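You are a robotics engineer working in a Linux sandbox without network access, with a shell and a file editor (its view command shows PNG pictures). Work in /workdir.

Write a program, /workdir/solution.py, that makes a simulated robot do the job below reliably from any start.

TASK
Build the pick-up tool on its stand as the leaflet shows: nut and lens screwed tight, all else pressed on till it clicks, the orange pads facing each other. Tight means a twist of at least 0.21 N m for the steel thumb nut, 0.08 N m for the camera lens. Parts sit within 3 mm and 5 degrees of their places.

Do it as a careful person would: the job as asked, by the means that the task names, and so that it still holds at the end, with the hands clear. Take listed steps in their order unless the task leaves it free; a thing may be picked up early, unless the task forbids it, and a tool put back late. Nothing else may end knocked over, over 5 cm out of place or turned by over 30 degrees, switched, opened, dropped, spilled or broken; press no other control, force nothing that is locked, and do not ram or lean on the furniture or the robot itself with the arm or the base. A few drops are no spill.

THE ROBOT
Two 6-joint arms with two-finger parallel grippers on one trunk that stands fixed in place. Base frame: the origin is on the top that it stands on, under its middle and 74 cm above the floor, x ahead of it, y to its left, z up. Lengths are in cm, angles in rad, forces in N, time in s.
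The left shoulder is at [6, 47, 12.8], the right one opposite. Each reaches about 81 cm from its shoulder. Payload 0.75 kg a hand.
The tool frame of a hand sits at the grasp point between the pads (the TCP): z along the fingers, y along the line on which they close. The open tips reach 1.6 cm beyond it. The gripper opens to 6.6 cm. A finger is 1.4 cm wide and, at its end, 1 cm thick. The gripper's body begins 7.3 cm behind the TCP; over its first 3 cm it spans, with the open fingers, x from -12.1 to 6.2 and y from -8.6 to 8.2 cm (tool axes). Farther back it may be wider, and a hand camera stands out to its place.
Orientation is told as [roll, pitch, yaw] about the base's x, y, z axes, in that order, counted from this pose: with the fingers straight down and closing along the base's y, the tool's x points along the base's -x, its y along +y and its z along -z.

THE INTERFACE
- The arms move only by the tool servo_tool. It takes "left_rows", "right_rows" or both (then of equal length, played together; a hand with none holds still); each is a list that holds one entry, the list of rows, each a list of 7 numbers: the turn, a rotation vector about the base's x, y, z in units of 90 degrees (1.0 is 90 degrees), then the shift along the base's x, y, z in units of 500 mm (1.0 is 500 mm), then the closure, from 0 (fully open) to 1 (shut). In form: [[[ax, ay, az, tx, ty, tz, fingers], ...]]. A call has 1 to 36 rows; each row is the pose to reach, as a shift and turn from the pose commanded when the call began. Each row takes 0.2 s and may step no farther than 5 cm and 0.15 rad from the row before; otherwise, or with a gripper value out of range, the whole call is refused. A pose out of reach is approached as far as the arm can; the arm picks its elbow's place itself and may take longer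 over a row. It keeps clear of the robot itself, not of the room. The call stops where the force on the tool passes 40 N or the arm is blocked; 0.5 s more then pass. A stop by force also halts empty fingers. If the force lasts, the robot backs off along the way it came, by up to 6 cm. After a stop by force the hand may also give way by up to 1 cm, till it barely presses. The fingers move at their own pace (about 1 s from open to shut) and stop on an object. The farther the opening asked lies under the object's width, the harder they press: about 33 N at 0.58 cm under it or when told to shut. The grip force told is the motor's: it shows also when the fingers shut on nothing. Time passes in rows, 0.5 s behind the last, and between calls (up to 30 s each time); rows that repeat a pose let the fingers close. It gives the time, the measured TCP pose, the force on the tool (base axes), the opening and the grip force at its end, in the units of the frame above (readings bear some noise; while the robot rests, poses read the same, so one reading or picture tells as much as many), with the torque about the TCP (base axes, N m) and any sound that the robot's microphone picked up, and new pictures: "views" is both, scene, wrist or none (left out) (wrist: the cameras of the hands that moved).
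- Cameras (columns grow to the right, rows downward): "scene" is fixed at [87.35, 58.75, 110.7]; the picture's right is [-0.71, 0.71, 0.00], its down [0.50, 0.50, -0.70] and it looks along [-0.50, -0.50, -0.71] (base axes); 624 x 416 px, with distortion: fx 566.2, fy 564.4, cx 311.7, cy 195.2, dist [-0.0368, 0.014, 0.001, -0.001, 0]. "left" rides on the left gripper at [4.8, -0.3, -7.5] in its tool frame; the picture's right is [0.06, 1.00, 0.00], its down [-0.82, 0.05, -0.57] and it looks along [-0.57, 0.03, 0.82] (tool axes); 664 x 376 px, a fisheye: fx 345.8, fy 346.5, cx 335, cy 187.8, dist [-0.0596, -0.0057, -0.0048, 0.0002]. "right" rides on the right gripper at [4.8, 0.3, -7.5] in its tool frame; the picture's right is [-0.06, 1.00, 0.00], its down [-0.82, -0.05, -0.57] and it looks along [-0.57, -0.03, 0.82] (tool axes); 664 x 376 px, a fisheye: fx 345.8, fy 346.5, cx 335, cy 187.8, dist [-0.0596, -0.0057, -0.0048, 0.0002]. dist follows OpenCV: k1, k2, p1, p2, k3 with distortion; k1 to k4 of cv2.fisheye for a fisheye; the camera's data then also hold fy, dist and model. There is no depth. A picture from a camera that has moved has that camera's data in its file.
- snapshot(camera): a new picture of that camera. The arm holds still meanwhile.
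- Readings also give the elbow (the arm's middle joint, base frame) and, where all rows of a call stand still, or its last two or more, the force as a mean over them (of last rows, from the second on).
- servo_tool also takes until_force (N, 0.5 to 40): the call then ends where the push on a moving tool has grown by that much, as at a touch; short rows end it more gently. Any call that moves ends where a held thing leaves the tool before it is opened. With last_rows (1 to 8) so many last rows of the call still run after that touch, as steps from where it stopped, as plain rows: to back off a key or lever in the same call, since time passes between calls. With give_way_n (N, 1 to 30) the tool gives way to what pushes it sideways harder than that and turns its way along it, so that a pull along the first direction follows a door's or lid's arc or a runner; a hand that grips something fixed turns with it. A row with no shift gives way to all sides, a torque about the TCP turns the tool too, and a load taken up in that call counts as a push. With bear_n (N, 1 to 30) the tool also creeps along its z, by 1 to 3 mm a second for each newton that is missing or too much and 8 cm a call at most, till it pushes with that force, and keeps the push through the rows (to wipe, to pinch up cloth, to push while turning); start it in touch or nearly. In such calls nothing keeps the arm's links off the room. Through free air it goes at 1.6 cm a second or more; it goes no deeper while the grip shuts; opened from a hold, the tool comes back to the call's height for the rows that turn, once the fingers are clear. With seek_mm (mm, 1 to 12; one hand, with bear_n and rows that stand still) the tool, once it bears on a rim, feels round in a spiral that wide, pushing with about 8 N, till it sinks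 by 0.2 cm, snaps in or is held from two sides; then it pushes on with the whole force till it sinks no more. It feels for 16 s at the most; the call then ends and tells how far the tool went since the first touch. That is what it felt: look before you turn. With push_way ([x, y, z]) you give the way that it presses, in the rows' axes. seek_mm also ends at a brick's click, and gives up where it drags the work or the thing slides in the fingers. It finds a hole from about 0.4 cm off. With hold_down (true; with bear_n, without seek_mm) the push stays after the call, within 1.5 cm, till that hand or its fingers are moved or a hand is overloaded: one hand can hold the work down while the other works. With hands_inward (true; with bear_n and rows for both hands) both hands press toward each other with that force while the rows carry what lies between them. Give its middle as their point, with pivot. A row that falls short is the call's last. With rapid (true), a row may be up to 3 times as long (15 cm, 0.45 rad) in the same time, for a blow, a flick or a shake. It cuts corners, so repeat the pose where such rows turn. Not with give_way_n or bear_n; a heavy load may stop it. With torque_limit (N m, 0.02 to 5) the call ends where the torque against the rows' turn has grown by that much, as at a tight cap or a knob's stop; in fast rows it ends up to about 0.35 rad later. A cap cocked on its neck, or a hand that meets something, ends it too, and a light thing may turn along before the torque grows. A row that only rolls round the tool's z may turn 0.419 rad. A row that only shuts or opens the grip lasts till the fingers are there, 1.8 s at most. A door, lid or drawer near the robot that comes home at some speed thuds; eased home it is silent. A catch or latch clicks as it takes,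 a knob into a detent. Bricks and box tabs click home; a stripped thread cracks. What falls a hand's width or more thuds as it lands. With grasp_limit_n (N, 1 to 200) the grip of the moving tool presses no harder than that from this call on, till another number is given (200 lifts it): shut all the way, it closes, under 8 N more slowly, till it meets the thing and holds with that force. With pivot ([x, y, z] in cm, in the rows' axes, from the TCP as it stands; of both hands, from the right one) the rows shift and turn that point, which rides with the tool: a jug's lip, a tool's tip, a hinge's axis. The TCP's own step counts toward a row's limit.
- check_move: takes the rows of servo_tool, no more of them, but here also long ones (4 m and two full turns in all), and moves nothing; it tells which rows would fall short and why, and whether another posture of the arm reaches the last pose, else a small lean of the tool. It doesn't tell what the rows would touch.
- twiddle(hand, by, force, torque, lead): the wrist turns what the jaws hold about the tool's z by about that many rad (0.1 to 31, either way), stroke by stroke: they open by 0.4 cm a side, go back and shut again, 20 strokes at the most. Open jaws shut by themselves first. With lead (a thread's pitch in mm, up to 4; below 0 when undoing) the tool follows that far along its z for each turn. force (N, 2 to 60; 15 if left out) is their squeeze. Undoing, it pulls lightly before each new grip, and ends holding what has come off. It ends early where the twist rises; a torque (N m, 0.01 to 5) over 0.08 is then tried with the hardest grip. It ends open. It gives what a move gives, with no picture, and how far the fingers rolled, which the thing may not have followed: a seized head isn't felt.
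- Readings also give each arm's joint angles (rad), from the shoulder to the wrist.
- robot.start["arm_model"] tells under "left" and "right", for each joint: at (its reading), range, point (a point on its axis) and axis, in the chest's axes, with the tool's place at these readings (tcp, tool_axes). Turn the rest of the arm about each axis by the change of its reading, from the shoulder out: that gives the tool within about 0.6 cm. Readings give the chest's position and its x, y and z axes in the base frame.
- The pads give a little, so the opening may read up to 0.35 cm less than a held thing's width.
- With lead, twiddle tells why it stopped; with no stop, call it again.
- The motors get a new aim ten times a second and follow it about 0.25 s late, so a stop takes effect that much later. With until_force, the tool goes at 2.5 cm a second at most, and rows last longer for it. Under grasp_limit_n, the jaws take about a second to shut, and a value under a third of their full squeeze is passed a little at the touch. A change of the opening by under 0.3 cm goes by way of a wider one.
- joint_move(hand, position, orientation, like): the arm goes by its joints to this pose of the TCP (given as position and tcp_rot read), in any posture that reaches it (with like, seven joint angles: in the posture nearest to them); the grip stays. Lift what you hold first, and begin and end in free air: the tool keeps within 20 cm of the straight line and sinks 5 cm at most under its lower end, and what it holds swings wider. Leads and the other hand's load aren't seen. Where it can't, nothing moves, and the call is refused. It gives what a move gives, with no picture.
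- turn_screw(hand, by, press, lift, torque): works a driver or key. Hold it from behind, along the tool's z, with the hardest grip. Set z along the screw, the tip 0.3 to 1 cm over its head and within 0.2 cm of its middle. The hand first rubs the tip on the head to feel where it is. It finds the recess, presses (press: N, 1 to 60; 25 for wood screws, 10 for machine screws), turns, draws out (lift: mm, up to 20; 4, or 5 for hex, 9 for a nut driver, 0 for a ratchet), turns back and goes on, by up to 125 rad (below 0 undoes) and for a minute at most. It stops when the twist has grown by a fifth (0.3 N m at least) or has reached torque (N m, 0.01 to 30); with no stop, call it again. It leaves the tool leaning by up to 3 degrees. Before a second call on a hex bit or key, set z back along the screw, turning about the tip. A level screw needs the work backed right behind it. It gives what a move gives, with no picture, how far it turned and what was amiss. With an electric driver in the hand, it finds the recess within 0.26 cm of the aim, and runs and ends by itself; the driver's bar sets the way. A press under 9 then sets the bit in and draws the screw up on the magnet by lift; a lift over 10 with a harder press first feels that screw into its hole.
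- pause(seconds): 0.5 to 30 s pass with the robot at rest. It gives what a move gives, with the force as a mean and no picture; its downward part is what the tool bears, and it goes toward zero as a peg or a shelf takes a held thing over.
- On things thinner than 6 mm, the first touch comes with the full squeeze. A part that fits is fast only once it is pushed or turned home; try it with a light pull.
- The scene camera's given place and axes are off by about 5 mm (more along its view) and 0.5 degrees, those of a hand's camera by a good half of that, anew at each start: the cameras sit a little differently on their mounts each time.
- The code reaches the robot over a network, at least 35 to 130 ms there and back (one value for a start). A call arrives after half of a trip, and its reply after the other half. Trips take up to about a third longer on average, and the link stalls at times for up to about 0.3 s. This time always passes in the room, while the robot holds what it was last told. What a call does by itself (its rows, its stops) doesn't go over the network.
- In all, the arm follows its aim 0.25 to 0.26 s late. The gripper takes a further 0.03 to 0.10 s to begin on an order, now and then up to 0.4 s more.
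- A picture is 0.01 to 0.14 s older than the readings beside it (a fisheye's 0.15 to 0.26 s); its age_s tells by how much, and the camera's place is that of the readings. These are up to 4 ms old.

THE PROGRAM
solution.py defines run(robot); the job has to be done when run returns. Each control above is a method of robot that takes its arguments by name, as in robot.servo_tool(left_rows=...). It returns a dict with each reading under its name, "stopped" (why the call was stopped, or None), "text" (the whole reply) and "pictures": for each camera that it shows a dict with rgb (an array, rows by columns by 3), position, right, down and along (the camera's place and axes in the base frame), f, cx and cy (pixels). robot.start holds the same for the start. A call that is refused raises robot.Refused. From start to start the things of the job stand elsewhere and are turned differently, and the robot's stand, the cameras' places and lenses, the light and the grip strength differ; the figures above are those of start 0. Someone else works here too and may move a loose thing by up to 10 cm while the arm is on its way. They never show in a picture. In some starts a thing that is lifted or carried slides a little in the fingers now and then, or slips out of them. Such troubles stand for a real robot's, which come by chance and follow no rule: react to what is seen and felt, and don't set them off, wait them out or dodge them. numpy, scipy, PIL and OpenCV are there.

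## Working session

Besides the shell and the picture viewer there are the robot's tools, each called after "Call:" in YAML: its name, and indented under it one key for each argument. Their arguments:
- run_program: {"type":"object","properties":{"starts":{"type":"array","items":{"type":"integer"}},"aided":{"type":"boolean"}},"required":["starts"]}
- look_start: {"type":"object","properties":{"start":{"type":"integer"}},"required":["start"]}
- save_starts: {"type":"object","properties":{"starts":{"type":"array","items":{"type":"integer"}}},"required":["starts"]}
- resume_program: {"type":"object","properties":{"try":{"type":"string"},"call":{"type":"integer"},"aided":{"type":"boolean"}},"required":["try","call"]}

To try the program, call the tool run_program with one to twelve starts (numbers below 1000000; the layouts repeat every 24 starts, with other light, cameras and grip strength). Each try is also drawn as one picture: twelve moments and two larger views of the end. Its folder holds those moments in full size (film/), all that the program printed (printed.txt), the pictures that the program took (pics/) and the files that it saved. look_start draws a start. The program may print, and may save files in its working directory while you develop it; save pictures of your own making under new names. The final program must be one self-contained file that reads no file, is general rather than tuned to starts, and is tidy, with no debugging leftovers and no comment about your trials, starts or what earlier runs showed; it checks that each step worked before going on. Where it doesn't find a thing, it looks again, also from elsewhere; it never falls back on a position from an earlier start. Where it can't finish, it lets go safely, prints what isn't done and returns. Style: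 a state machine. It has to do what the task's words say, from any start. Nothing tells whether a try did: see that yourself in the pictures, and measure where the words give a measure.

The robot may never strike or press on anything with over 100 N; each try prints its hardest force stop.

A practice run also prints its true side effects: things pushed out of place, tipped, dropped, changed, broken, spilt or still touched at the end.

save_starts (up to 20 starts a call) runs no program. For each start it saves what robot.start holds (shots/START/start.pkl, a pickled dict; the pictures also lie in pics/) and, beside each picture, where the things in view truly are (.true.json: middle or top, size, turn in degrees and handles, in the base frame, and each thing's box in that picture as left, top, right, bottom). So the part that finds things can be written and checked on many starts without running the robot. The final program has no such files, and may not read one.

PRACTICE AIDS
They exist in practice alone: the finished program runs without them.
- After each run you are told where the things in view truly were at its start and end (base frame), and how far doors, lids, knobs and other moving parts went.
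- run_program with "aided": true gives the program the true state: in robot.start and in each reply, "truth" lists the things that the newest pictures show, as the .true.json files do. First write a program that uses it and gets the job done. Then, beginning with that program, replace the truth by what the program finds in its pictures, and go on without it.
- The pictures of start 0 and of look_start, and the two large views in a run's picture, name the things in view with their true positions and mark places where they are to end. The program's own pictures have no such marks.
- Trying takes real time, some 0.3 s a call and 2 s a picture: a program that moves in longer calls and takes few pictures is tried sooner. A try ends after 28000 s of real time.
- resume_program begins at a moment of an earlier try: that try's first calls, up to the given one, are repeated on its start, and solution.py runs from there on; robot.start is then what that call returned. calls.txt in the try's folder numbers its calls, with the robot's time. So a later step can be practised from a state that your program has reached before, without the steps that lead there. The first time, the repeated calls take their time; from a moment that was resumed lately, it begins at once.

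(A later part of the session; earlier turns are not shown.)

```bash
cd /workdir; cat src/f_arm.py src/g_measure.py
```

```text
# ----------------------------------------------------------------------------------------
# An arm: readings, its camera, and motion in spite of soft joints
# ----------------------------------------------------------------------------------------

FULL_OPENING = 6.6
MOST_ROWS = 36


class Arm:
    DEAD_BAND = np.array([5, 10, 4.5, 3, 2.5, 5]) * 1e-3
    STIFFNESS = np.array([43, 265, 227, 10.4, 37, 10.4])
    OFFSETS = np.array([1.5, 1.5, 1.5, 1.5, 1.5, 4.0]) * DEG
    WOBBLE = np.array([0.06, 0.08, 0.08, 0.15, 0.15, 0.2]) * DEG

    def __init__(self, robot, side, belief):
        self.robot, self.side, self.belief = robot, side, belief
        self.sign = 1 if side == "left" else -1
        self.shoulder = np.array([6.0, 47.0 * self.sign, 12.8])
        self.lens = Lens(robot.start["pictures"][side])
        axes = np.array([[0.06 * self.sign, 0.998, 0], [-0.817, 0.049 * self.sign, -0.575],
                         [-0.574, 0.034 * self.sign, 0.818]]).T
        self.mount = pose((4.75, -0.29 * self.sign, -7.55), Rotation.from_matrix(axes).as_matrix())
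        self.offsets, self.wobble, self.lead, self.sag = np.zeros((4, 6))
        self.closure, self.q, self.held = 0.0, None, None
        belief.reset(self, block_diag(np.diag(self.OFFSETS ** 2), np.diag(self.WOBBLE ** 2), spread(0.3, 0.25)))
        self.take(robot.start)
        self.aim = joints_for(self.shoulder, pose(robot.start[side + "_position"], DOWN))
        self.free = True

    def correct(self, change):
        self.offsets = self.offsets + change[:6]
        self.wobble = self.wobble + change[6:12]
        self.mount = moved(self.mount, change[12:])

    def take(self, reply):
        """Notes the readings; the farther the joints have moved, the less is known of their wobble."""
        side = self.side
        rotation = Rotation.from_euler("xyz", reply[side + "_tcp_rot"]).as_matrix() @ DOWN
        q = joints_for(self.shoulder, pose(reply[side + "_position"], rotation))
        if self.q is not None:
            way = np.abs(q - self.q)
            kept = np.exp(-way / 0.15 - way.max() / 0.6)
            self.wobble = self.wobble * kept
            noise = np.r_[np.ones(6) * way.max() * (0.015 * DEG) ** 2, (1 - kept ** 2) * self.WOBBLE ** 2, np.zeros(6)]
            self.belief.evolve(self, np.r_[np.ones(6), kept, np.ones(6)], np.diag(noise))
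        self.q, self.reply = q, reply
        self.opening = reply[side + "_gripper_width"]
        self.force = np.array(reply[side + "_wrist_force"])
        return reply

    @property
    def tool(self):
        return self.tool_at(self.q)

    def tool_at(self, q):
        return chain(self.shoulder, q + self.offsets + self.wobble)[0]

    def joints(self, tool):
        """The readings at which the tool truly has this pose."""
        return joints_for(self.shoulder, tool) - self.offsets - self.wobble

    def joint_twists(self, frame):
        """How the tool moves with each joint, as twists in the axes of a frame."""
        _, points, axes = chain(self.shoulder, self.q + self.offsets + self.wobble)
        return adjoint(inverse(frame)) @ np.c_[axes, np.cross(points, axes)].T

    def sight(self, thing):
        """The thing's pose as the camera should see it, and how that depends on what the belief holds."""
        if thing.holder is self:
            seen_at, by_joints = inverse(self.mount) @ thing.at, np.zeros((6, 6))
        else:
            seen_at, by_joints = inverse(self.tool @ self.mount) @ thing.at, self.joint_twists(thing.at)
        return seen_at, {thing: np.eye(6), self: -np.hstack([by_joints, by_joints, adjoint(inverse(seen_at))])}

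    def look(self):
        picture = self.robot.snapshot(camera=self.side)["pictures"][self.side]
        return View(picture, self.lens, self.mount, self.opening)

    def rows(self, path):
        start = chain(self.shoulder, self.aim)[0]
        rows, before = [], np.zeros(3)
        for q in path:
            tool = chain(self.shoulder, q)[0]
            vector = turn_vector(tool[:3, :3] @ start[:3, :3].T)
            before = min(vector, vector - 2 * np.pi * unit(vector), key=lambda v: np.linalg.norm(v - before))
            rows.append(np.r_[before / (np.pi / 2), (tool[:3, 3] - start[:3, 3]) / 50, self.closure].tolist())
        return {self.side + "_rows": [rows]}

    def paced(self, start, stops, share=1.0):
        """The stops, with as many rows between them as keep each step within a share of what a row may take."""
        path = []
        for end in stops:
            tools = [chain(self.shoulder, q)[0] for q in np.linspace(start, end, 2 + int(np.abs(end - start).max() / 0.2))]
            steps = np.array([twist_between(a, b) for a, b in zip(tools, tools[1:])])
            turning = 0.4 if np.abs(end - start)[:5].max() < 1e-9 else 0.14
            longest = max(np.linalg.norm(steps[:, :3], axis=1).max() / turning, np.linalg.norm(steps[:, 3:], axis=1).max() / 4.6)
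            path += list(np.linspace(start, end, 2 + int(len(steps) * longest / share))[1:])
            start = end
        return path

    def play(self, path, **options):
        """Moves the joints' aim along a path; true if it was run to its end."""
        path = self.paced(self.aim, path)
        for first in range(0, len(path), MOST_ROWS):
            part = path[first:first + MOST_ROWS]
            reply = self.take(self.robot.servo_tool(**self.rows(part), views="none", **options))
            self.aim, self.free = part[-1], False
            if reply["stopped"] or "out of reach" in reply["text"]:
                self.aim = self.q
                return False
        return True

    def aims(self, path):
        """The aims that take the joints along a path: ahead of them by their sag and their dead band."""
        if self.free:
            self.sag = self.aim - self.q - self.lead
        aims = []
        for before, q in zip([self.q] + path, path):
            self.lead = np.clip(self.lead + 3 * (q - before), -self.DEAD_BAND, self.DEAD_BAND)
            aims.append(q + self.lead + self.sag)
        return aims

    def follow(self, path, holds=1, **options):
        """Moves the joints along a path in free air; true if they got to its end."""
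        aims = self.aims(path)
        self.free = self.play(aims + aims[-1:] * holds, **options)
        return self.free

    def load(self, force, point):
        """How far the aim must be from the joints for the hand to push down with this force at a point."""
        return -self.joint_twists(pose(point))[5] * force / 100 / self.STIFFNESS

    def ramp(self, aim, rows, holds=1, **options):
        return self.play(list(np.linspace(self.aim, aim, rows + 1)[1:]) + [aim] * holds, **options)

    def roll(self, angle, rows=1, holds=0, **options):
        return self.ramp(self.aim + np.r_[np.zeros(5), angle], rows, holds, **options)

    def reset_aim(self):
        """Makes the aim known again by naming a pose outright."""
        goal = chain(self.shoulder, self.q + self.sag)[0]
        angles = Rotation.from_matrix(goal[:3, :3] @ DOWN).as_euler("xyz")
        aim = self.q + self.sag
        self.take(self.robot.joint_move(hand=self.side, position=goal[:3, 3].tolist(), orientation=angles.tolist()))
        self.aim, self.free = aim, False

    def line(self, goal, step, start=None):
        """Joint readings along a straight line to a pose."""
        start = self.tool if start is None else start
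        shift, turning = goal[:3, 3] - start[:3, 3], turn_vector(goal[:3, :3] @ start[:3, :3].T)
        n = int(max(np.linalg.norm(shift) / step, np.linalg.norm(turning) / 0.11)) + 1
        return [self.joints(pose(start[:3, 3] + shift * k / n, turn(turning * k / n) @ start[:3, :3]))
                for k in range(1, n + 1)]

    def glide(self, goal, step=3.0, **options):
        return self.follow(self.line(goal, step), **options)

    def can_follow(self, path):
        few = [path[k] + self.sag for k in np.unique(np.linspace(0, len(path) - 1, 30).astype(int))]
        try:
            return "every row is in reach" in self.robot.check_move(**self.rows(few))["text"]
        except self.robot.Refused:
            return False

    def hold(self, rows, **options):
        free = self.free
        done = self.play([self.aim] * rows, **options)
        self.free = free and done
        return done

    def grip(self, opening, **options):
        self.set_jaws(opening)
        return self.hold(1, **options)

    def set_jaws(self, opening):
        """Sets the opening that the next rows ask for."""
        self.closure = float(np.clip(1 - opening / FULL_OPENING, 0, 1))
# ----------------------------------------------------------------------------------------
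# Measuring with a hand's camera
# ----------------------------------------------------------------------------------------


def model_doubt(shape, seen_at):
    """What a fit may be off by however many edge points agree."""
    middle = pose((shape.low + shape.high) / 2)
    ray = inverse(seen_at @ middle)[:3, 3]
    distance, ray = np.linalg.norm(ray), unit(ray)
    pixel = distance / 346
    share = (0.3 * pixel + 0.008) / (shape.high - shape.low).max()
    shifts = np.eye(3) * (0.25 * pixel + 0.005) ** 2 + np.outer(ray, ray) * (distance * share) ** 2
    return adjoint(middle) @ block_diag(np.eye(3) * (1.5 * share) ** 2, shifts) @ adjoint(middle).T


def in_view(view, shape, seen_at):
    """The share of a shape's bounding box that the picture shows."""
    grid = np.stack(np.meshgrid(*np.linspace(shape.low, shape.high, 4).T), -1).reshape(-1, 3)
    return sample(view.clear, view.lens.project(apply(seen_at, grid)), cv2.INTER_NEAREST).mean()


def try_fit(arm, view, thing, others=(), extra_doubt=0):
    guess, jacobians = arm.sight(thing)
    doubt = arm.belief.doubt(jacobians) + model_doubt(thing.shape, guess) + extra_doubt
    by_twist = pixel_jacobian(arm.lens, guess, np.array([(thing.shape.low + thing.shape.high) / 2]))[0]
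    reach = 3 * np.sqrt(np.linalg.eigvalsh(by_twist @ doubt @ by_twist.T)[-1])
    hiders = [(other.shape, arm.sight(other)[0]) for other in others if other is not thing]
    return Fit(view, thing.shape, guess, doubt, min(reach, 45) * (reach > 4), hiders,
               thing.holder is None and thing.at[2, 3] < 0.5)


def take_in(arm, thing, fit):
    guess, jacobians = arm.sight(thing)
    soften = np.linalg.inv(np.eye(6) + fit.information @ model_doubt(thing.shape, guess))
    pull = fit.information @ twist_between(guess, fit.seen_at) + fit.pull
    arm.belief.learn(jacobians, soften @ fit.information, soften @ pull)


FINGER_EDGES = np.array([[(0.91, 0, 1.5), (-0.09, 0, 1.5)], [(-0.09, 0, 1.5), (-0.86, 0, -3.0)],
                         [(1.75, 1.08, -2.0), (0.91, 0.06, 1.5)]])


def sight_fingers(arm, view):
    """Finds how the camera sits on the hand from the outline of the open fingers; true if it matched."""
    ends = np.vstack([FINGER_EDGES + (0, arm.opening / 2, 0), (FINGER_EDGES + (0, arm.opening / 2, 0))[:, ::-1] * (1, -1, 1)])
    share = np.linspace(0.12, 0.88, 14)[:, None, None]
    points = (ends[:, 0] + share * (ends[:, 1] - ends[:, 0])).reshape(-1, 3)
    along = np.tile(ends[:, 1] - ends[:, 0], (len(share), 1))
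    dark = cv2.GaussianBlur(np.minimum(view.image.mean(2), 105), (0, 0), 0.6)
    seen_at = guess = inverse(arm.mount)
    jacobians = {arm: np.hstack([np.zeros((6, 12)), -adjoint(arm.mount)])}
    prior = np.linalg.inv(4 * arm.belief.doubt(jacobians))
    for reach in (24, 16, 10, 6, 4, 2, 2):
        pixels = arm.lens.project(apply(seen_at, points))
        normals = unit(arm.lens.project(apply(seen_at, points + 0.01 * along)) - pixels)[:, ::-1] * (1, -1)
        offsets = np.arange(-reach, reach + 0.1, 0.25)
        at = pixels[:, None] + normals[:, None] * offsets[:, None]
        step = sample(dark, at - 0.7 * normals[:, None]) - sample(dark, at + 0.7 * normals[:, None])
        miss, sharp = offsets[step.argmax(1)], step.max(1) > 7
        jacobian = np.einsum("nk,nkj->nj", normals, pixel_jacobian(arm.lens, seen_at, points))
        scaled = jacobian.T * sharp / (1 + (miss / (0.4 * reach)) ** 2)
        information = scaled @ jacobian
        seen_at = moved(seen_at, np.linalg.solve(information + prior, scaled @ miss + prior @ twist_between(seen_at, guess)))
    if np.mean(sharp & (np.abs(miss) < 0.8)) < 0.8:
        return False
    information = np.linalg.solve(np.eye(6) + information @ spread(0.6, 0.04), information)
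    arm.belief.learn(jacobians, information, information @ twist_between(guess, seen_at))
    return True


GOOD_FIT = 0.45


def looseness(thing):
    """How far a thing may have slid in the jaws, or been nudged where it stands."""
    if thing.holder is None:
        return spread([0.3, 0.3, 4], [0.3, 0.3, 0.03])
    carry = adjoint(inverse(thing.at))
    return carry @ spread([1, 7, 2], [0.35, 0.04, 0.35]) @ carry.T


def track(arm, view, thing, others, loose=None):
    """Refines the belief on a thing that should be in view; gives the share of its edges that were found."""
    fit = try_fit(arm, view, thing, others)
    if loose is not None:
        wide = try_fit(arm, view, thing, others, loose)
        if wide.support > max(fit.support + 0.04, GOOD_FIT):
            arm.belief.evolve(thing, np.ones(6), loose)
            fit = wide
    if fit.support > GOOD_FIT and fit.count > 8:
        take_in(arm, thing, fit)
    return fit.support
```

```bash
cd /workdir; cat src/h_plan.py src/i_cell.py
```

```text
# ----------------------------------------------------------------------------------------
# Room for the hand, reach, routes and the choice of grips
# ----------------------------------------------------------------------------------------

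TIP = 1.5
JOINT_LOW = np.array([-2.95, -1.75, 0.25, -2.9, 0.2, -2.9])
JOINT_HIGH = np.array([2.95, 1.18, 2.86, 2.9, 2.14, 2.9])
ROUND = np.arange(24) * 15 * DEG
HALVES, QUARTERS = ROUND[::12], ROUND[::6]

# How a part is gripped (height of the fingertips on it, width, yaws of the hand), the turns that leave it
# looking the same, and how far above its seat it first meets its counterpart.
Handling = namedtuple("Handling", "tips width yaws turns entry")
HANDLING = {
    "plate": Handling(1.05, 3.8, ROUND, [0.0], 3.7),
    "nut": Handling(0.6, 2.75, ROUND, ROUND, 1.2),
    "blue coupling": Handling(0.9, 1.39, ROUND, ROUND, 0.9),
    "red coupling": Handling(0.9, 1.39, ROUND, ROUND, 0.9),
    "vacuum block": Handling(1.0, 1.8, HALVES, HALVES, 0.6),
    "gripper body": Handling(1.8, 2.6, HALVES, HALVES, 0.6),
    "camera": Handling(2.2, 4.0, QUARTERS, QUARTERS, 0.6),
    "lens": Handling(0.85, 3.87, ROUND, ROUND, 0.83),
    "cup": Handling(0.5, 1.82, ROUND, ROUND, 0.7),
    "finger": Handling(2.2, 1.38, HALVES, [0.0], 0.8),
    "ring light": Handling(0.25, 5.78, ROUND, ROUND, 1.5),
    "diffuser": Handling(0.25, 5.77, ROUND, ROUND, 0.7),
}


def downward(x, y, z, yaw, lean=0.0):
    """A tool pose with the camera looking along the yaw; a positive lean swings the fingers back toward it."""
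    return pose((x, y, z), turn(Z * yaw) @ turn(Y * lean) @ DOWN)


def raised(p, height):
    return flat(0, 0, height) @ p


def jaw_points(opening):
    points = []
    for z in (TIP, 0.9, 0.0, -1.2, -2.4, -3.6, -4.8, -6.0):
        up = TIP - z
        thickness = max(1.0, 0.3 + 0.33 * up) if z > -3.6 else 3.4
        xs = np.linspace(min(-0.7, -0.1 - 0.17 * up), 0.9 + (0.24 if z > -3.6 else 0.32) * up, 4)
        points += [(x, side * (opening / 2 + y), z) for x in xs for y in np.linspace(0, thickness, 3) for side in (-1, 1)]
    return np.array(points)


BODY_POINTS = np.array([(x, y, z) for z in (-7.3, -11.0) for x in np.linspace(-12.1, 6.2, 9) for y in (-3.0, 0.0, 3.0)]
                       + [(x, y, z) for z in (-7.3, -11.0) for x in (-3.0, 0.0, 3.0) for y in (-8.6, -6.0, 6.0, 8.6)]
                       + [(x, y, z) for z in (-15, -20) for x in (-3.5, 3.5) for y in (-3.5, 3.5)])


def room(points, things, stretch=1):
    """The least distance between the points and the things."""
    least = 9.0
    middle = (points.min(0) + points.max(0))[:2] / 2
    radius = np.linalg.norm(points[:, :2] - middle, axis=1).max()
    lowest = points[:, 2].min()
    for thing in things:
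        shape, at = thing.footprint()
        if np.linalg.norm(at[:2, 3] - middle) < radius + shape.radius + 4 and lowest < at[2, 3] + shape.high[2] + 4:
            least = min(least, shape.distance(apply(inverse(at), points), stretch).min())
    return least


def strain(arm, tool):
    """A cost for the joints' nearness to their ends; infinite beyond them."""
    q = arm.joints(tool)
    margin = np.minimum(q - JOINT_LOW, JOINT_HIGH - q)
    if margin.min() < 0:
        return np.inf
    margin[2] = min(q[2] - JOINT_LOW[2], 5 * (JOINT_HIGH[2] - q[2]))
    return np.maximum(0, 1 - margin / (0.3, 0.1, 0.8, 0.3, 0.15, 0.8)) ** 2 @ (1, 1, 4, 1, 1, 1)


def hand_cost(arm, tool, opening, things):
    """A cost for a pose of the hand among the things; infinite where it cannot be."""
    cost = strain(arm, tool)
    if cost == np.inf:
        return cost
    body = apply(tool, BODY_POINTS)
    jaw_room = room(apply(tool, jaw_points(opening)), things, 3)
    body_room = min(room(body, things), body[:, 2].min())
    if jaw_room < 0.05 or body_room < 0.3:
        return np.inf
    return cost + 6 * max(0, 1 - jaw_room / 0.9) ** 2 + 8 * max(0, 1 - body_room / 4) ** 2


def within_reach(arm, tool):
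    """The pose, drawn toward the shoulder if the arm would be stretched there."""
    wrist = tool[:3, 3] - tool[:3, 2] * HAND - arm.shoulder
    allowed = np.sqrt(max(58.8 ** 2 - wrist[2] ** 2, 1.0))
    return flat(*wrist[:2] * min(0, allowed / np.hypot(*wrist[:2]) - 1)) @ tool


def routes(arm, goal, things):
    """Paths of joint readings that take the hand and what it holds over the things to a pose, the best first."""
    points = np.vstack([jaw_points(arm.opening)[::5], BODY_POINTS])
    if arm.held:
        points = np.vstack([points, apply(arm.held.at, arm.held.shape.hull)])

    def clearance(q):
        placed = apply(arm.tool_at(q), points)
        return min(room(placed, things), placed[:, 2].min())

    ends = [arm.tool, goal]
    at_ends = [clearance(arm.joints(end)) for end in ends]

    def want(q):
        """How much nearer to the things a pose is than it should be, so far from the route's ends."""
        away = [np.linalg.norm((arm.tool_at(q) - end)[:2, 3]) for end in ends]
        return min(2.5, *(np.array(at_ends) + 0.4 * np.array(away))) - clearance(q)

    narrow = []
    for detour in (None, (26, 20), (24, 36)):
        for height in (0, 10, 14, 18, 22, 27):
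            stops = [raised(end, max(0, height - end[2, 3])) for end in ends]
            if detour:
                middle = arm.tool_at((arm.q + arm.joints(goal)) / 2)
                stops.insert(1, pose((detour[0], detour[1] * arm.sign, max(height, 10)), middle[:3, :3]))
            stops = [within_reach(arm, stop) for stop in stops]
            across = arm.paced(arm.joints(stops[0]), [arm.joints(stop) for stop in stops[1:]], 0.8)
            path = arm.line(stops[0], 3.0) + across + arm.line(goal, 3.0, stops[-1])
            wanting = max(want(q) for q in path)
            if wanting < 0.2:
                yield path
            elif wanting < 2 and min(map(clearance, path)) > min(0.5, *at_ends) - 0.1:
                narrow.append((wanting + 0.2 * len(narrow), path))
    yield from (path for _, path in sorted(narrow, key=lambda entry: entry[0]))
# ----------------------------------------------------------------------------------------
# The work cell: what stands where, and the skills of the hands
# ----------------------------------------------------------------------------------------


class Trouble(Exception):
    """A step did not go as it should."""


Plan = namedtuple("Plan", "cost arm grip turn")


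class Cell:
    def __init__(self, robot):
        self.robot, self.belief = robot, Belief()
        self.arms = [Arm(robot, side, self.belief) for side in ("left", "right")]
        self.fixtures = [Thing("pole", flat(0, 0))] + [Thing("arm base", flat(*arm.shoulder[:2])) for arm in self.arms]
        self.things = []

    def obstacles(self, but=None):
        return self.fixtures + [thing for thing in self.things if thing.holder is None and thing is not but]

    def observe(self, arm, loose=()):
        """Takes a picture and refines the belief on the things near by; gives how well each one matched."""
        view = arm.look()
        matches = {}
        seen = [(thing, arm.sight(thing)[0]) for thing in self.things if thing.holder in (None, arm)]
        seen = [(thing, np.linalg.norm(at[:3, 3])) for thing, at in seen
                if in_view(view, thing.shape, at) > (0.05 if thing.holder or thing.kind == "plate" else 0.3)]
        for thing, distance in sorted(seen, key=lambda s: (s[0].holder is None, -s[0].shape.radius)):
            if distance < 32:
                near = [other for other, _ in seen if other.holder or not thing.holder and gap(other, thing) < 6]
                matches[thing] = track(arm, view, thing, near, looseness(thing) if thing.holder or thing in loose else None)
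        return matches

    def travel(self, arm, goal):
        for other in self.arms:
            if other is not arm:
                self.park(other)
        self.go(arm, goal)

    def go(self, arm, goal):
        path = next(filter(arm.can_follow, routes(arm, within_reach(arm, goal), self.obstacles())), None)
        if path is None:
            raise Trouble(f"the {arm.side} hand has no way there")
        if not arm.follow(path, holds=2):
            raise Trouble(f"the {arm.side} arm stopped on its way")

    def park(self, arm):
        goal = downward(28, 40 * arm.sign, 22, 0)
        if np.linalg.norm((arm.tool - goal)[:3, 3]) > 3:
            self.go(arm, goal)

    def plans(self, part, seat):
        """The ways to grip a part so that it can be put on its seat, the best first."""
        how = HANDLING[part.kind]
        opening = min(how.width + 1.2, FULL_OPENING)
        around, others = self.obstacles(), self.obstacles(part)
        seated = Thing(part.kind, seat)
        plans = []
        for lean in (0, -12, 12, -24, 24, -36):
            for arm in self.arms:
                placing = {}
                for yaw in how.yaws:
                    grip = downward(0, 0, how.tips + TIP, yaw, lean * DEG)
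                    picking = hand_cost(arm, part.at @ grip, opening, around) + (lean / 12) ** 2
                    for angle in how.turns if picking < np.inf else ():
                        key = round((yaw + angle) / DEG) % 360
                        if key not in placing:
                            tool = seat @ flat(0, 0, 0, angle) @ grip
                            placing[key] = (hand_cost(arm, tool, opening - 0.4, others + [seated])
                                            + strain(arm, raised(tool, how.entry + 1)) + self.view_cost(arm, tool))
                        plans.append(Plan(picking + placing[key], arm, grip, angle))
            if any(plan.cost < 3 for plan in plans):
                break
        return sorted((plan for plan in plans if plan.cost < np.inf), key=lambda plan: plan.cost)

    def allowed(self, arm, tool):
        """Whether the robot's guard against meeting itself lets the arm come down to a pose."""
        for other in self.arms:
            if other is not arm:
                self.park(other)
        stops = [within_reach(arm, raised(end, max(0, 20 - end[2, 3]))) for end in (arm.tool, tool)]
        path = arm.paced(arm.q, [arm.joints(stop) for stop in stops], 2) + arm.line(tool, 2, stops[1])
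        return arm.can_follow(path)

    def view_cost(self, arm, tool):
        """A cost for how little of the stand the camera would see."""
        points = apply(inverse(tool @ arm.mount) @ self.stand.at, [(x, y, STAND_TOP) for x in range(-9, 10, 3) for y in (-4, 0, 4)])
        pixels = arm.lens.project(points)
        return 1.5 * (1 - np.mean((pixels > (60, 0)).all(1) & (pixels < (600, 230)).all(1)))

    def pick(self, part, plan):
        arm, how = plan.arm, HANDLING[part.kind]
        clear = part.shape.high[2] - how.tips
        arm.set_jaws(FULL_OPENING)
        self.travel(arm, raised(part.at @ plan.grip, clear + 4))
        if self.observe(arm, [part]).get(part, 0) < GOOD_FIT:
            raise Trouble(f"the {part.kind} is not where it was")
        arm.set_jaws(how.width + 1.2)
        arm.glide(raised(part.at @ plan.grip, clear + 0.7), 0.8, holds=2)
        self.observe(arm)
        arm.glide(part.at @ plan.grip, 0.25)
        arm.grip(0, grasp_limit_n=200)
        if abs(arm.opening - how.width + 0.1) > 0.4:
            raise Trouble(f"the grip on the {part.kind} failed")
        self.attach(arm, part)
        arm.glide(raised(arm.tool, 3), 0.8)

    def attach(self, arm, part):
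        part.at = inverse(arm.tool) @ part.at
        part.at[1, 3] -= apply(part.at, (0, 0, HANDLING[part.kind].tips + TIP))[1]
        part.holder, arm.held = arm, part
        carry = adjoint(inverse(part.at))
        self.belief.reset(part, carry @ spread([0.7, 1.5, 1], [0.12, 0.05, 0.12]) @ carry.T)

    def miss(self, arm, seat):
        """Where the held part is, in its seat's axes."""
        return (inverse(seat) @ arm.tool @ arm.held.at)[:3, 3]

    def bring(self, arm, seat):
        """Takes the held part to just above where it meets its counterpart; seat() gives the seat's pose."""
        part = arm.held
        entry = HANDLING[part.kind].entry

        def tool(height):
            return raised(seat(), height) @ inverse(part.at)

        self.travel(arm, tool(entry + 3))
        self.observe(arm)
        arm.glide(tool(entry + 1.3), 0.5, holds=2)
        self.observe(arm)
        arm.glide(tool(entry + 0.35), 0.12)

    def release(self, arm):
        part = arm.held
        part.at, part.holder, arm.held = arm.tool @ part.at, None, None
        self.belief.reset(part, spread(1, 0.15))
        arm.grip(arm.opening + 1.1)
        arm.glide(raised(arm.tool, part.shape.high[2] - HANDLING[part.kind].tips + 1.5), 0.7, holds=2)
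```

```bash
cd /workdir; cat src/g_find.py; cat dev/x4.py dev/wrap.py dev/load.py dev/truths.py dev/x6.py dev/t20.py dev/t21.py dev/t22.py build.py
```

```text
# ----------------------------------------------------------------------------------------
# Finding things: painting the models and comparing them with a picture
# ----------------------------------------------------------------------------------------


def tint(rgb):
    """Colours as their difference from the bench's, with hue counting for more than brightness."""
    def parts(c):
        total = c.sum(-1, keepdims=True) + 30
        return np.concatenate([0.4 * np.log(total), c @ np.array([[3, -1.5], [0, 3], [-3, -1.5]], c.dtype) / total], -1)
    difference = (parts(rgb) - parts(TABLE_COLOUR)).astype(np.float32)
    return difference / np.sqrt(1 + (difference ** 2).sum(-1, keepdims=True) / 0.8)


FACE_TINTS = tint(FACE_COLOURS)


def paint(shape, at, camera, rays):
    """How far off each of the camera's rays meets the shape, and the tint that it has there."""
    seen_at = inverse(camera) @ at
    reach, piece, face = shape.cast(inverse(seen_at)[:3, 3], rays.reshape(-1, 3) @ seen_at[:3, :3])
    tints = FACE_TINTS[shape.material[piece], 1 * (np.abs(at[2, face]) > 0.7)]
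    return reach.reshape(rays.shape[:-1]), tints.reshape(rays.shape)


@cache
def resting_poses(kind):
    """The ways in which a thing can lie on the bench, turned every way that looks different; upright first."""
    shape, turns = SHAPES[kind], len(HANDLING[kind].turns) if kind in HANDLING else 1 + (kind == "rest")
    middle = shape.middle
    lying = [np.eye(3)] + [turn(X * np.pi)] * (kind in HANDLING)
    for k in (0, 1)[:(kind in HANDLING) + (kind in HANDLING and turns <= 2)]:
        points = np.vstack([np.c_[a[:, k], b[:, 2]] for a in (shape.lows, shape.highs) for b in (shape.lows, shape.highs)])
        hull = cv2.approxPolyDP(cv2.convexHull((points - middle[[k, 2]]).astype(np.float32)), 0.04, True)[:, 0]
        for a, b in zip(hull, np.roll(hull, 1, 0)):
            along = unit(b - a)
            down = np.zeros(3)
            down[[k, 2]] = unit(a - along * (a @ along))
            if a @ along < -0.12 and b @ along > 0.12 and abs(down[2]) < 0.9 and (turns == 1 or down[k] > 0):
                lying.append(Rotation.align_vectors([-Z], [down])[0].as_matrix())
    poses = []
    for rotation in lying:
        centre = rotation @ middle
        base = pose((-centre[0], -centre[1], -shape.lowest(rotation)), rotation)
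        poses.append([flat(0, 0, 0, yaw) @ base for yaw in ROUND[:24 // turns if abs(rotation[2, 2]) > 0.9 else 24]])
    return poses


class Scan:
    """A view, and what of it the things that are known account for."""

    SIDE = 20

    def __init__(self, view, camera):
        self.view, self.camera = view, camera
        self.tints = tint(view.image)
        self.backdrop = np.zeros_like(self.tints)
        self.depth = np.full(view.clear.shape, np.inf)
        self.known, self.blurred = [], {}

    def explain(self, shape, at):
        lens = self.view.lens
        points = apply(inverse(self.camera) @ at, shape.hull)
        pixels = lens.project(points[unit(points)[:, 2] > 0.3])
        if len(pixels):
            low, high = np.maximum(pixels.min(0) - 3, 0).astype(int), np.maximum(pixels.max(0) + 3, 0).astype(int)
            window = np.s_[low[1]:high[1], low[0]:high[0]]
            reach, tints = paint(shape, at, self.camera, lens.grid_rays[window])
            self.backdrop[window] = np.where((reach < self.depth[window])[..., None], tints, self.backdrop[window])
            self.depth[window] = np.minimum(self.depth[window], reach)
        self.known.append((shape, at))
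        self.blurred = {}

    def layers(self, pitch):
        """The picture and the backdrop, as blurred as samples so many pixels apart need them."""
        level = round(2 * np.log2(max(pitch, 1)))
        if level not in self.blurred:
            clear = self.view.clear[..., None].astype(np.float32)
            blur = 0.7 * 2 ** (level / 2)
            self.blurred[level] = [cv2.GaussianBlur(layer * clear, (0, 0), width) for layer, width in
                                   ((self.tints, np.sqrt(blur ** 2 - 0.4)), (self.backdrop, np.hypot(blur, 0.6)))]
        return self.blurred[level]

    def blobs(self):
        """Pixels where something stands out from the backdrop on all sides, each with its rough radius."""
        energy = np.clip(np.linalg.norm(np.subtract(*self.layers(1)), axis=2) / 0.3 - 0.3, 0, 1)
        layers = np.dstack([energy, self.view.clear.astype(np.float32)])
        for level in range(1, 6):
            layers = cv2.pyrDown(layers)
            smooth = cv2.GaussianBlur(layers, (0, 0), 2.2, borderType=cv2.BORDER_CONSTANT)
            energy = (smooth[..., 0] + 0.02) / (smooth[..., 1] + 0.05)
            xx, xy, yy = (cv2.Sobel(energy, -1, 2 - k, k) / 4 for k in range(3))
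            response = (-(xx + yy) / 2 - np.hypot((xx - yy) / 2, xy)) * (smooth[..., 1] > 0.5)
            for row, column in np.argwhere((response >= cv2.dilate(response, np.ones((5, 5)))) & (response > 0.015)):
                yield np.array([column, row]) * 2.0 ** level, 3.3 * 2 ** level

    def place(self, pixel, height):
        """Where a thing stands whose middle, so high above its foot, is seen at a pixel."""
        eye, ray = self.camera[:3, 3], self.camera[:3, :3] @ self.view.lens.rays(pixel)
        spot = eye + ray * (height - eye[2]) / min(ray[2], -1e-3)
        floor = max([0] + [40 - shape.cast(apply(inverse(at), (*spot[:2], 40)), -at[2:3, :3])[0][0] for shape, at in self.known
                           if shape.high[2] < 9])
        return np.r_[(eye + ray * (floor + height - eye[2]) / min(ray[2], -1e-3))[:2], floor]

    def match(self, shape, poses, reach=0):
        """Of some poses about one spot, slid over the picture: the best likeness (1 at most), its pose, the slide."""
        lens, back = self.view.lens, inverse(self.camera)
        pixels = lens.project(np.vstack([apply(back @ at, shape.corners) for at in poses]))
        middle, size = (pixels.max(0) + pixels.min(0)) / 2, np.ptp(pixels, axis=0)
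        pitch = max(np.sqrt(size.prod()) / self.SIDE, 0.7)
        counts = np.minimum(size / pitch / 2 + 4, 40).astype(int)
        wide = middle + pitch * np.dstack(np.meshgrid(*(np.arange(-n - reach, n + reach + 1) for n in counts)))
        grid = wide[reach:len(wide) - reach, reach:wide.shape[1] - reach]
        seen, backdrop = (sample(layer, wide) for layer in self.layers(pitch))
        clear = sample(self.view.clear, wide, cv2.INTER_NEAREST).astype(np.float32)[..., None]
        rays, excess = lens.rays(grid), (seen - backdrop) * clear
        hidden = sample(np.minimum(self.depth, 1e3).astype(np.float32), grid, cv2.INTER_NEAREST)

        def dot(a, b):
            return (a * b).sum(-1, keepdims=True)

        picture = np.dstack([excess, backdrop * clear, dot(excess, backdrop), dot(backdrop, backdrop) * clear, dot(excess, excess), clear,
                             clear * np.clip(2 - dot(excess, excess) / 0.04, 0, 1)])
        picture = sliding_window_view(picture, (*grid.shape[:2], 11)).reshape(-1, grid[..., 0].size, 11).transpose(2, 0, 1).copy()
        best = (0.0, poses[0], np.zeros(2))
        for at in poses:
            depth, tints = paint(shape, at, self.camera, rays)
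            solid = (depth < hidden + 0.5).astype(np.float32)
            cover = cv2.GaussianBlur(solid, (0, 0), 0.8).ravel()
            colour = cv2.GaussianBlur(tints * solid[..., None], (0, 0), 0.8).reshape(-1, 3).T
            around = cv2.dilate(solid, cv2.getStructuringElement(cv2.MORPH_ELLIPSE, (7, 7))).ravel()
            agreement = sum(picture[k] @ colour[k] for k in range(3)) - picture[6] @ cover
            expected = (picture[9] @ (colour ** 2).sum(0) + picture[7] @ cover ** 2
                        - 2 * sum(picture[3 + k] @ (colour[k] * cover) for k in range(3)))
            shown = picture[9] @ around / (around.sum() + 1e-6)
            border = around * (cover < 0.02)
            clean = picture[10] @ border / (picture[9] @ border + 0.05 * border.sum() + 1e-6)
            likeness = (2 * agreement / (expected + picture[8] @ around + 1e-3)
                        * np.clip(2.5 * shown - 0.9, 0, 1) * np.minimum(0.5 + 0.7 * clean, 1))
            k = likeness.argmax()
            if likeness[k] > best[0]:
                best = (likeness[k], at, (np.array(divmod(k, 2 * reach + 1)[::-1]) - reach) * pitch)
        return best

    def settle(self, shape, poses, pixel, reach):
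        """The best likeness, and its pose, of a thing that rests in one of these ways near a pixel."""
        spot = self.place(pixel, apply(poses[0], shape.middle)[2])
        likeness, at, slide = self.match(shape, [pose(spot) @ p for p in poses], reach)
        return likeness, pose(-spot) @ at, pixel + slide

    def candidates(self, kinds, upright=True):
        """Likeness, kind and pose for all that the blobs might be, the likeliest first."""
        found = []
        for pixel, radius in self.blobs():
            ray = self.camera[:3, :3] @ self.view.lens.rays(pixel)
            for kind in kinds if ray[2] < -0.55 else ():
                shape = SHAPES[kind]
                size = shape.girth * self.view.lens.focal[0] * -ray[2] / max(self.camera[2, 3] - shape.middle[2], 3)
                for poses in resting_poses(kind)[:1 if upright else None] if 0.5 < size / radius < 1.7 else ():
                    likeness, at, centre = self.settle(shape, poses[::3], pixel, 5)
                    for step in (15 * DEG, 5 * DEG)[:1 + (len(poses) > 1)]:
                        if likeness > 0.45:
                            turns = [flat(0, 0, 0, k * step) @ at for k in (0, -1, 1)[:len(poses)]]
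                            likeness, at, centre = self.settle(shape, turns, centre, 2)
                    if likeness > 0.55:
                        found.append((likeness, kind, pose(self.place(centre, apply(at, shape.middle)[2])) @ at))
        return sorted(found, key=lambda entry: -entry[0])
import json,glob
class DevCell(Cell):
    def get(s,kind,k=0): return [t for t in s.things if t.kind==kind][k]
    def observe(s,a,loose=()):
        was=a.held.at if a.held else None
        m=Cell.observe(s,a,loose)
        print('  see',s.robot.n,' '.join(f'{t.kind[:4]}:{v:.2f}' for t,v in m.items()), f'SLID {(a.held.at-was)[:3,3]*10} {twist_between(was,a.held.at)[:3]/DEG}' if a.held and np.linalg.norm((a.held.at-was)[:3,3])>.1 else '')
        return m
    def truth(s,kind): print('    truth',[(t['name'],t['centre'],t['yaw'],t['tilt'],t['foot_top_z']) for t in truth_list(s.robot.truth) if KIND[t['name']]==kind])
    def rep(s,tag,a,seat):
        d=inverse(seat)@a.tool@a.held.at
        print(f'  {tag} #{s.robot.n} t={a.reply["t"]}',np.r_[d[:3,3]*10,np.degrees([np.arctan2(d[0,2],d[2,2]),np.arctan2(d[1,2],d[2,2]),yaw_of(d)])].round(1),'F',a.force,'lag',((a.aim-a.q)*1e3).round().astype(int),'w',a.opening,notes(a.reply))
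    def dump(s):
        register(); r=s.robot
        for o in s.arms+[s]: o.robot=None
        pickle.dump(s,open(f'state{r.n}.pkl','wb')); print('== saved at call',r.n,'time',round(time.time()-r.t0))
        for o in s.arms+[s]: o.robot=r
    def revive(s,robot):
        for o in s.arms+[s]: o.robot=robot
        for t in s.things+s.fixtures: t.shape=SHAPES[t.kind]
        for a in s.arms: a.take(robot.start)
        for a in s.arms:
            if np.abs(a.aim-a.q).max()>.045:
                print('resync',a.side,a.aim-a.q); a.sag=np.array([0,-.02,.005,0,-.015,0]); a.lead=np.zeros(6); a.reset_aim(); a.hold(2); a.free=True
        return s
def try_part(c,part,base,place,forces=(5,10,15,20,25)):
    t0=time.time(); plans=c.plans(part,base.at@place); bad=[]
    for p in plans:
        if any(b is p.grip for b in bad): continue
        if c.allowed(p.arm,part.at@p.grip): break
        bad.append(p.grip)
    a=p.arm; print('refused',len(bad))
    print('PART',part.kind,part.at[:2,3],a.side,'cost',round(p.cost,2),'yaw',round(yaw_of(part.at@p.grip@pose((0,0,0),DOWN))/DEG),round(yaw_of(base.at@place@flat(0,0,0,p.turn)@p.grip@pose((0,0,0),DOWN))/DEG),'lean',round(np.degrees(np.arccos(-p.grip[2,2]))),'plan time',round(time.time()-t0,1))
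    c.pick(part,p); print('  width',a.opening)
    seat=lambda: base.at@place@flat(0,0,0,p.turn)
    c.bring(a,seat); c.rep('over',a,seat()); c.dump()
    a.glide(seat()@inverse(part.at),.12); c.rep('down',a,seat())
    if c.miss(a,seat())[2]>HANDLING[part.kind].entry-.15:
        a.hold(3,bear_n=8,seek_mm=4); c.rep('seek',a,seat())
        a.free=False; a.glide(seat()@inverse(part.at),.12); c.rep('down',a,seat())
    base_aim=a.aim
    for F in forces if 'snap' not in a.reply['text'] else ():
        ok=a.ramp(base_aim+a.load(F,seat()[:3,3]),3,1); c.rep(f'push{F}',a,seat())
        if 'snap' in a.reply['text'] or not ok: break
    a.ramp(base_aim,2,1); a.free=False
    c.release(a); c.observe(a,[part]); c.truth(part.kind)
    d=inverse(seat())@part.at; print('  seated at',d[:3,3]*10,turn_vector(d[:3,:3])/DEG); c.dump()
class Dev: pass
import pickle, time, sys, traceback
np.set_printoptions(precision=2,suppress=True,linewidth=170)
class Logged:
    def __init__(s,robot,n=0):
        s.Refused=robot.Refused; s._r=robot; s.start=robot.start; s.n=n; s.f=open('calls.pkl','wb'); s.truth={}; s.last=robot.start; s._rec('start',{},robot.start); s.t0=time.time()
    def _rec(s,name,kw,r):
        pickle.dump((s.n,name,kw,r),s.f); s.f.flush()
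        if r.get('truth') and r.get('pictures'): s.truth=r['truth']
    def __getattr__(s,name):
        def call(**kw):
            s.n+=1
            r=getattr(s._r,name)(**kw); s._rec(name,kw,r)
            if 'left_position' in r: s.last=r
            return r
        return call
def notes(r): return ' | '.join(l for l in r['text'].split('\n') if not l.startswith(('t:','left_','right_','chest','left joints allow','right joints allow')))
KIND={'adapter plate':'plate','steel thumb nut':'nut','red air coupling':'red coupling','blue air coupling':'blue coupling','black camera':'camera','camera lens':'lens','ring light':'ring light','white diffuser':'diffuser','gripper body':'gripper body','vacuum block':'vacuum block','gripper finger':'finger','suction cup':'cup','finger rest':'rest'}
def true_pose(t):
    return flat(t['centre'][0],t['centre'][1],t['foot_top_z'][0],t['yaw']*DEG)@flat(-0.15*(t['name']=='gripper finger'),0)
def truth_list(tr):
    if isinstance(tr,dict): tr=tr.get('things') or [t for v in tr.values() if isinstance(v,list) for t in v]
    return [t for t in tr if t['name'] in KIND]
def register():
    import types
    m=types.ModuleType('<run_path>'); m.__dict__.update(globals()); sys.modules['<run_path>']=m
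def load_state(run,n):
    import glob
    register(); return pickle.load(open(glob.glob(f'/workdir/runs/{run}*/state{n}.pkl')[0],'rb'))
import sys,glob,pickle,json,time
sys.path.insert(0,'/workdir'); sys.path.insert(0,'/workdir/dev')
from mont import mont
ORDER=[l.strip() for l in open('/workdir/src/ORDER') if l.strip()]
for _f in ORDER: exec(compile(open('/workdir/src/'+_f).read(),'/workdir/src/'+_f,'exec'))
np.set_printoptions(precision=2,suppress=True,linewidth=170)
def read_pose(r,h): return pose(r[h+'_position'],Rotation.from_euler('xyz',r[h+'_tcp_rot']).as_matrix()@DOWN)
def cam_pose(p):
    u,_,v=np.linalg.svd(np.array([p['right'],p['down'],p['along']],float).T); return pose(p['position'],u@v)
def nominal_mount(h):
    s=1 if h=='right' else -1
    u,_,v=np.linalg.svd(np.array([[-.06*s,.998,0],[-.817,-.049*s,-.575],[-.574,-.034*s,.818]]).T); return pose((4.75,.29*s,-7.55),u@v)
_L={}
def mkview(r,h):
    p=r['pictures'][h]; k=(p['f'],p['cx'])
    if k not in _L: _L[k]=Lens(p)
    v=View(p,_L[k],nominal_mount(h),r[h+'_gripper_width']); v.read=read_pose(r,h); v.cam=v.read@nominal_mount(h); v.h=h; v.r=r; v.rgb=p['rgb']; return v
def old_views(runs=('005_start2','006_start2')):
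    out={}
    for run in runs:
        for i,e in enumerate(pickle.load(open(f'/workdir/runs/{run}/log.pkl','rb'))):
            for h in ['left','right']:
                if h in e['r'].get('pictures',{}): out[f'{run[:3]}.{i}{h[0]}']=mkview(e['r'],h)
    return out
def draw(v,items,size=None,zoom=2,centre=None,on_table=False):
    """items: (shape, seen_at[, colour]); size: crop around first item"""
    pts=[(Outline(v,it[0],it[1]).pixels,it[2] if len(it)>2 else (0,0,255)) for it in items]
    im=np.ascontiguousarray(v.rgb[...,::-1]); o=np.zeros(2); wh=np.array([664,376])*zoom
    if size:
        P=pts[0][0] if len(pts[0][0]) else np.array([[330.,180]]); c=(P.min(0)+P.max(0))/2; wh=np.array(size if np.ndim(size) else (size,size)); zoom=min(wh/(P.max(0)-P.min(0)+24)); o=c-wh/2/zoom
    im=cv2.warpAffine(im,np.array([[1/zoom,0,o[0]],[0,1/zoom,o[1]]]),tuple(int(k) for k in wh),flags=cv2.INTER_CUBIC|cv2.WARP_INVERSE_MAP)
    for P,c in pts:
        for u in (P-o)*zoom: cv2.circle(im,(int(u[0]*16),int(u[1]*16)),16,c,-1,cv2.LINE_AA,4)
    return np.ascontiguousarray(im[::-1,::-1])
def rectify(v,seen_at,z,xr,yr,res=0.02):
    xs,ys=np.meshgrid(np.arange(xr[0],xr[1],res),np.arange(yr[1],yr[0],-res))
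    uv=v.lens.project(apply(seen_at,np.dstack([xs,ys,0*xs+z]))).astype(np.float32)
    im=cv2.remap(np.ascontiguousarray(v.rgb[...,::-1]),uv,None,cv2.INTER_CUBIC)
    for x in range(int(xr[0]),int(xr[1])+1):
        for y in range(int(yr[0]),int(yr[1])+1):
            cv2.drawMarker(im,(int(round((x-xr[0])/res)),int(round((yr[1]-y)/res))),(0,0,255) if x%5==0 and y%5==0 else (0,200,0),cv2.MARKER_CROSS,7)
    return im
SH={'left':np.array([6,47,12.8]),'right':np.array([6,-47,12.8])}
def calls(run):
    f=open(glob.glob(f'/workdir/runs/{run}*/calls.pkl')[0],'rb'); out=[]
    while True:
        try: out.append(pickle.load(f))
        except Exception: return out
def notes(r): return ' | '.join(l for l in r['text'].split('\n') if not l.startswith(('t:','left_','right_','chest','left joints allow','right joints allow')))
exec(open('/workdir/dev/wrap.py').read())
np.set_printoptions(precision=2,suppress=True,linewidth=170)
class Fake:
    def __init__(s,start): s.start=start
def truth_of(start):
    th={}
    for c in ['scene','left','right']:
        for t in json.load(open(f'/workdir/shots/{start%24}/pics/000_{c}.true.json'))['things']: th[(t['name'],tuple(t['centre']))]=t
    return [t for t in th.values() if t['name'] in KIND]
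def replay(run):
    """yields (n, arm, view) for each snapshot, keeping the arms' readings up to date"""
    C=calls(run); B=Belief(); arms={h:Arm(Fake(C[0][3]),h,B) for h in SH}
    def gen():
        for n,name,kw,r in C[1:]:
            if 'left_position' in r:
                for a in arms.values(): a.take(r)
            if name=='snapshot' and kw['camera'] in arms:
                a=arms[kw['camera']]; p=r['pictures'][a.side]; v=View(p,a.lens,a.mount,a.opening); v.rgb=p['rgb']; v.h=a.side; yield n,a,v
    return B,arms,gen()
EXTRA={0:[('nut',14.1,-26.6),('ring light',5.6,-30.5)],13:[('nut',-1.6,8.3)]}
def truth_xy(st):
    L=[(KIND[t['name']],*t['centre'][:2]) for t in truth_of(st)]
    return L+[e for e in EXTRA.get(st%24,[]) if not any(l[0]==e[0] and abs(l[1]-e[1])<.5 for l in L)]
def views_of(run):
    B,arms,g=replay(run); done=set()
    for n,a,v in g:
        if a.side not in done and sight_fingers(a,v):
            done.add(a.side); rgb=v.rgb; v=View({'rgb':rgb},a.lens,a.mount,a.opening); v.rgb=rgb
        yield n,a,v
def run(robot):
    robot=Logged(robot); c=Cell(robot)
    for a in c.arms:
        s=a.sign
        for x,y,yaw in ((22,10,40),(18,26,40),(22,34,-40),(18,18,-140))[::1 if s>0 else -1]:
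            try: c.travel(a,downward(x,y*s,26,yaw*s*DEG,22*DEG)); a.look()
            except Trouble as e: print(e,x,y)
exec(open('/workdir/dev/load.py').read())
cv2.setNumThreads(1)
KINDS=list(HANDLING)+['stand','rest']
if len(sys.argv)>3:
  for k in KINDS: print(k,[round(np.degrees(np.arccos(p[0][2,2]))) for p in resting_poses(k)],end='; ')
st=int(sys.argv[1]); tr=truth_of(st)
B,arms,g=replay(f'035_start{st}'); ims=[]
for i,(n,a,v) in enumerate(g):
    if str(i) not in sys.argv[2]: continue
    sight_fingers(a,v); rgb=v.rgb; v=View({'rgb':rgb},a.lens,a.mount,a.opening); v.rgb=rgb; t0=time.time(); sc=Scan(v,a.tool@a.mount); nb=len(list(sc.blobs())); C=sc.candidates(KINDS); print('view',i,'blobs',nb,'time',round(time.time()-t0,1))
    kept=[]
    for s,k,at in C:
        if s<.62: break
        if any(np.linalg.norm((at-a2)[:2,3])<.8*max(SHAPES[k].girth,SHAPES[k2].girth)+.5 for _,k2,a2 in kept): continue
        kept.append((s,k,at))
    near=lambda k,at: min([np.linalg.norm(at[:2,3]-t['centre'][:2]) for t in tr if KIND[t['name']]==k]+[99])
    print('  ',' '.join(f"{'' if near(k,at)<5.5 or k=='stand' else '*'}{k[:4]} {s:.2f}" for s,k,at in kept))
    im=(sc.tints*(200,160,160)+128).clip(0,255).astype(np.uint8)[...,[2,0,1]].copy()
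    for p,r in sc.blobs(): cv2.circle(im,tuple(int(x) for x in p),int(r),(0,0,0),1)
    ims.append(np.hstack([draw(v,[(SHAPES[k],inverse(sc.camera)@at,(0,255,0) if s>.75 else (0,0,255)) for s,k,at in kept if s>.62],zoom=1),im[::-1,::-1]]))
cv2.imwrite('/workdir/v/a.png',np.vstack(ims[:3]))
exec(open('/workdir/dev/load.py').read()); exec(open('/workdir/dev/truths.py').read())
cv2.setNumThreads(1)
KINDS=list(HANDLING)+['stand','rest']; out=[]; cols=[]
for st in map(int,sys.argv[2:]):
  tr=truth_xy(st); print(st,len(tr))
  for n,a,v in views_of(f'035_start{st}'):
    sc=Scan(v,a.tool@a.mount); kept=[]
    for s,k,at in sc.candidates(KINDS):
        if s<.68: break
        if any(np.linalg.norm((at-a2)[:2,3])<.8*max(SHAPES[k].girth,SHAPES[k2].girth)+.5 for _,k2,a2 in kept): continue
        kept.append((s,k,at)); sh=SHAPES[k]
        f=Fit(v,sh,inverse(sc.camera)@at,spread([1.5,1.5,8],[.5,.5,.6]),on_table=True)
        d=min([np.hypot(at[0,3]-x,at[1,3]-y) for kk,x,y in tr if kk==k]+[99]) if k!='stand' else np.hypot(at[0,3]-(22 if st in(0,13) else 12),at[1,3])-3
        s2=sc.match(sh,[sc.camera@f.seen_at])[0]; iv=in_view(v,sh,f.seen_at)
        out.append((k,d<5.5,s,s2,f.support,iv,st,n,at[:2,3]))
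        if d<5.5 and s2>.8 and f.support>.5 and iv>.9:
            px=a.lens.project(apply(f.seen_at,sh.corners)); lo=px.min(0).clip(0).astype(int); hi=px.max(0).astype(int); w=np.s_[lo[1]:hi[1],lo[0]:hi[0]]
            R=a.lens.grid_rays[w]; reach,piece,face=sh.cast(inverse(f.seen_at)[:3,3],R.reshape(-1,3)@f.seen_at[:3,:3])
            lab=np.where(np.isfinite(reach),sh.material[piece]*2+(face==2),-1).reshape(R.shape[:2])
            for l in np.unique(lab[lab>=0]):
                m=cv2.erode(((lab==l)&(v.clear[w]>0)).astype(np.uint8),np.ones((3,3)))>0
                if m.sum()>3: cols.append((k,MATERIALS[l//2],l%2,v.image[w][m].mean(0)))
pickle.dump((out,cols),open(f'/workdir/v/det{sys.argv[1]}.pkl','wb'))
exec(open('/workdir/dev/load.py').read())
O=[];Cc=[]
for i in 'ab': o,c=pickle.load(open(f'/workdir/v/det{i}.pkl','rb')); O+=o; Cc+=c
K=list(HANDLING)+['stand','rest']; im=np.full((900,1500,3),255,np.uint8)
for i,k in enumerate(K):
    x0,y0=i%5*300,i//5*300; cv2.rectangle(im,(x0,y0),(x0+299,y0+299),(0,0,0)); cv2.putText(im,k,(x0+5,y0+14),0,.5,(0,0,0))
    for t in (.7,.8,.9): cv2.line(im,(int(x0+(t-.6)*750),y0+20),(int(x0+(t-.6)*750),y0+299),(220,220,220))
    for t in (.25,.5,.75): cv2.line(im,(x0,int(y0+300-t*300)),(x0+299,int(y0+300-t*300)),(220,220,220))
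    for o in O:
        if o[0]==k: cv2.circle(im,(int(x0+(max(o[3],.6)-.6)*750),int(y0+300-o[4]*300)),4,(0,160,0) if o[1] else (0,0,255),-1 if o[5]>.9 else 1)
cv2.imwrite('/workdir/v/a.png',im)
if len(sys.argv)>1:
  for key in sorted({c[:3] for c in Cc},key=lambda c:(c[1],c[2],c[0])):
    v=np.array([c[3] for c in Cc if c[:3]==key])
    if len(v)>3: print(key[1],'top' if key[2] else 'side',key[0],len(v),np.median(v,0).astype(int),'sd',v.mean(1).std().round(),'model',COLOURS[key[1]][key[2]])
#!/usr/bin/env python3
"""build.py [dev files...]: concatenates src (+ dev files) into solution.py"""
import sys
parts=[open('/workdir/src/'+l.strip()).read().strip('\n') for l in open('/workdir/src/ORDER') if l.strip()]
parts+=[open(f).read().strip('\n') for f in sys.argv[1:]]
s='\n\n\n'.join(parts)+'\n'
compile(s,'solution.py','exec')
open('/workdir/solution.py','w').write(s); print(s.count('\n'),'lines')
```

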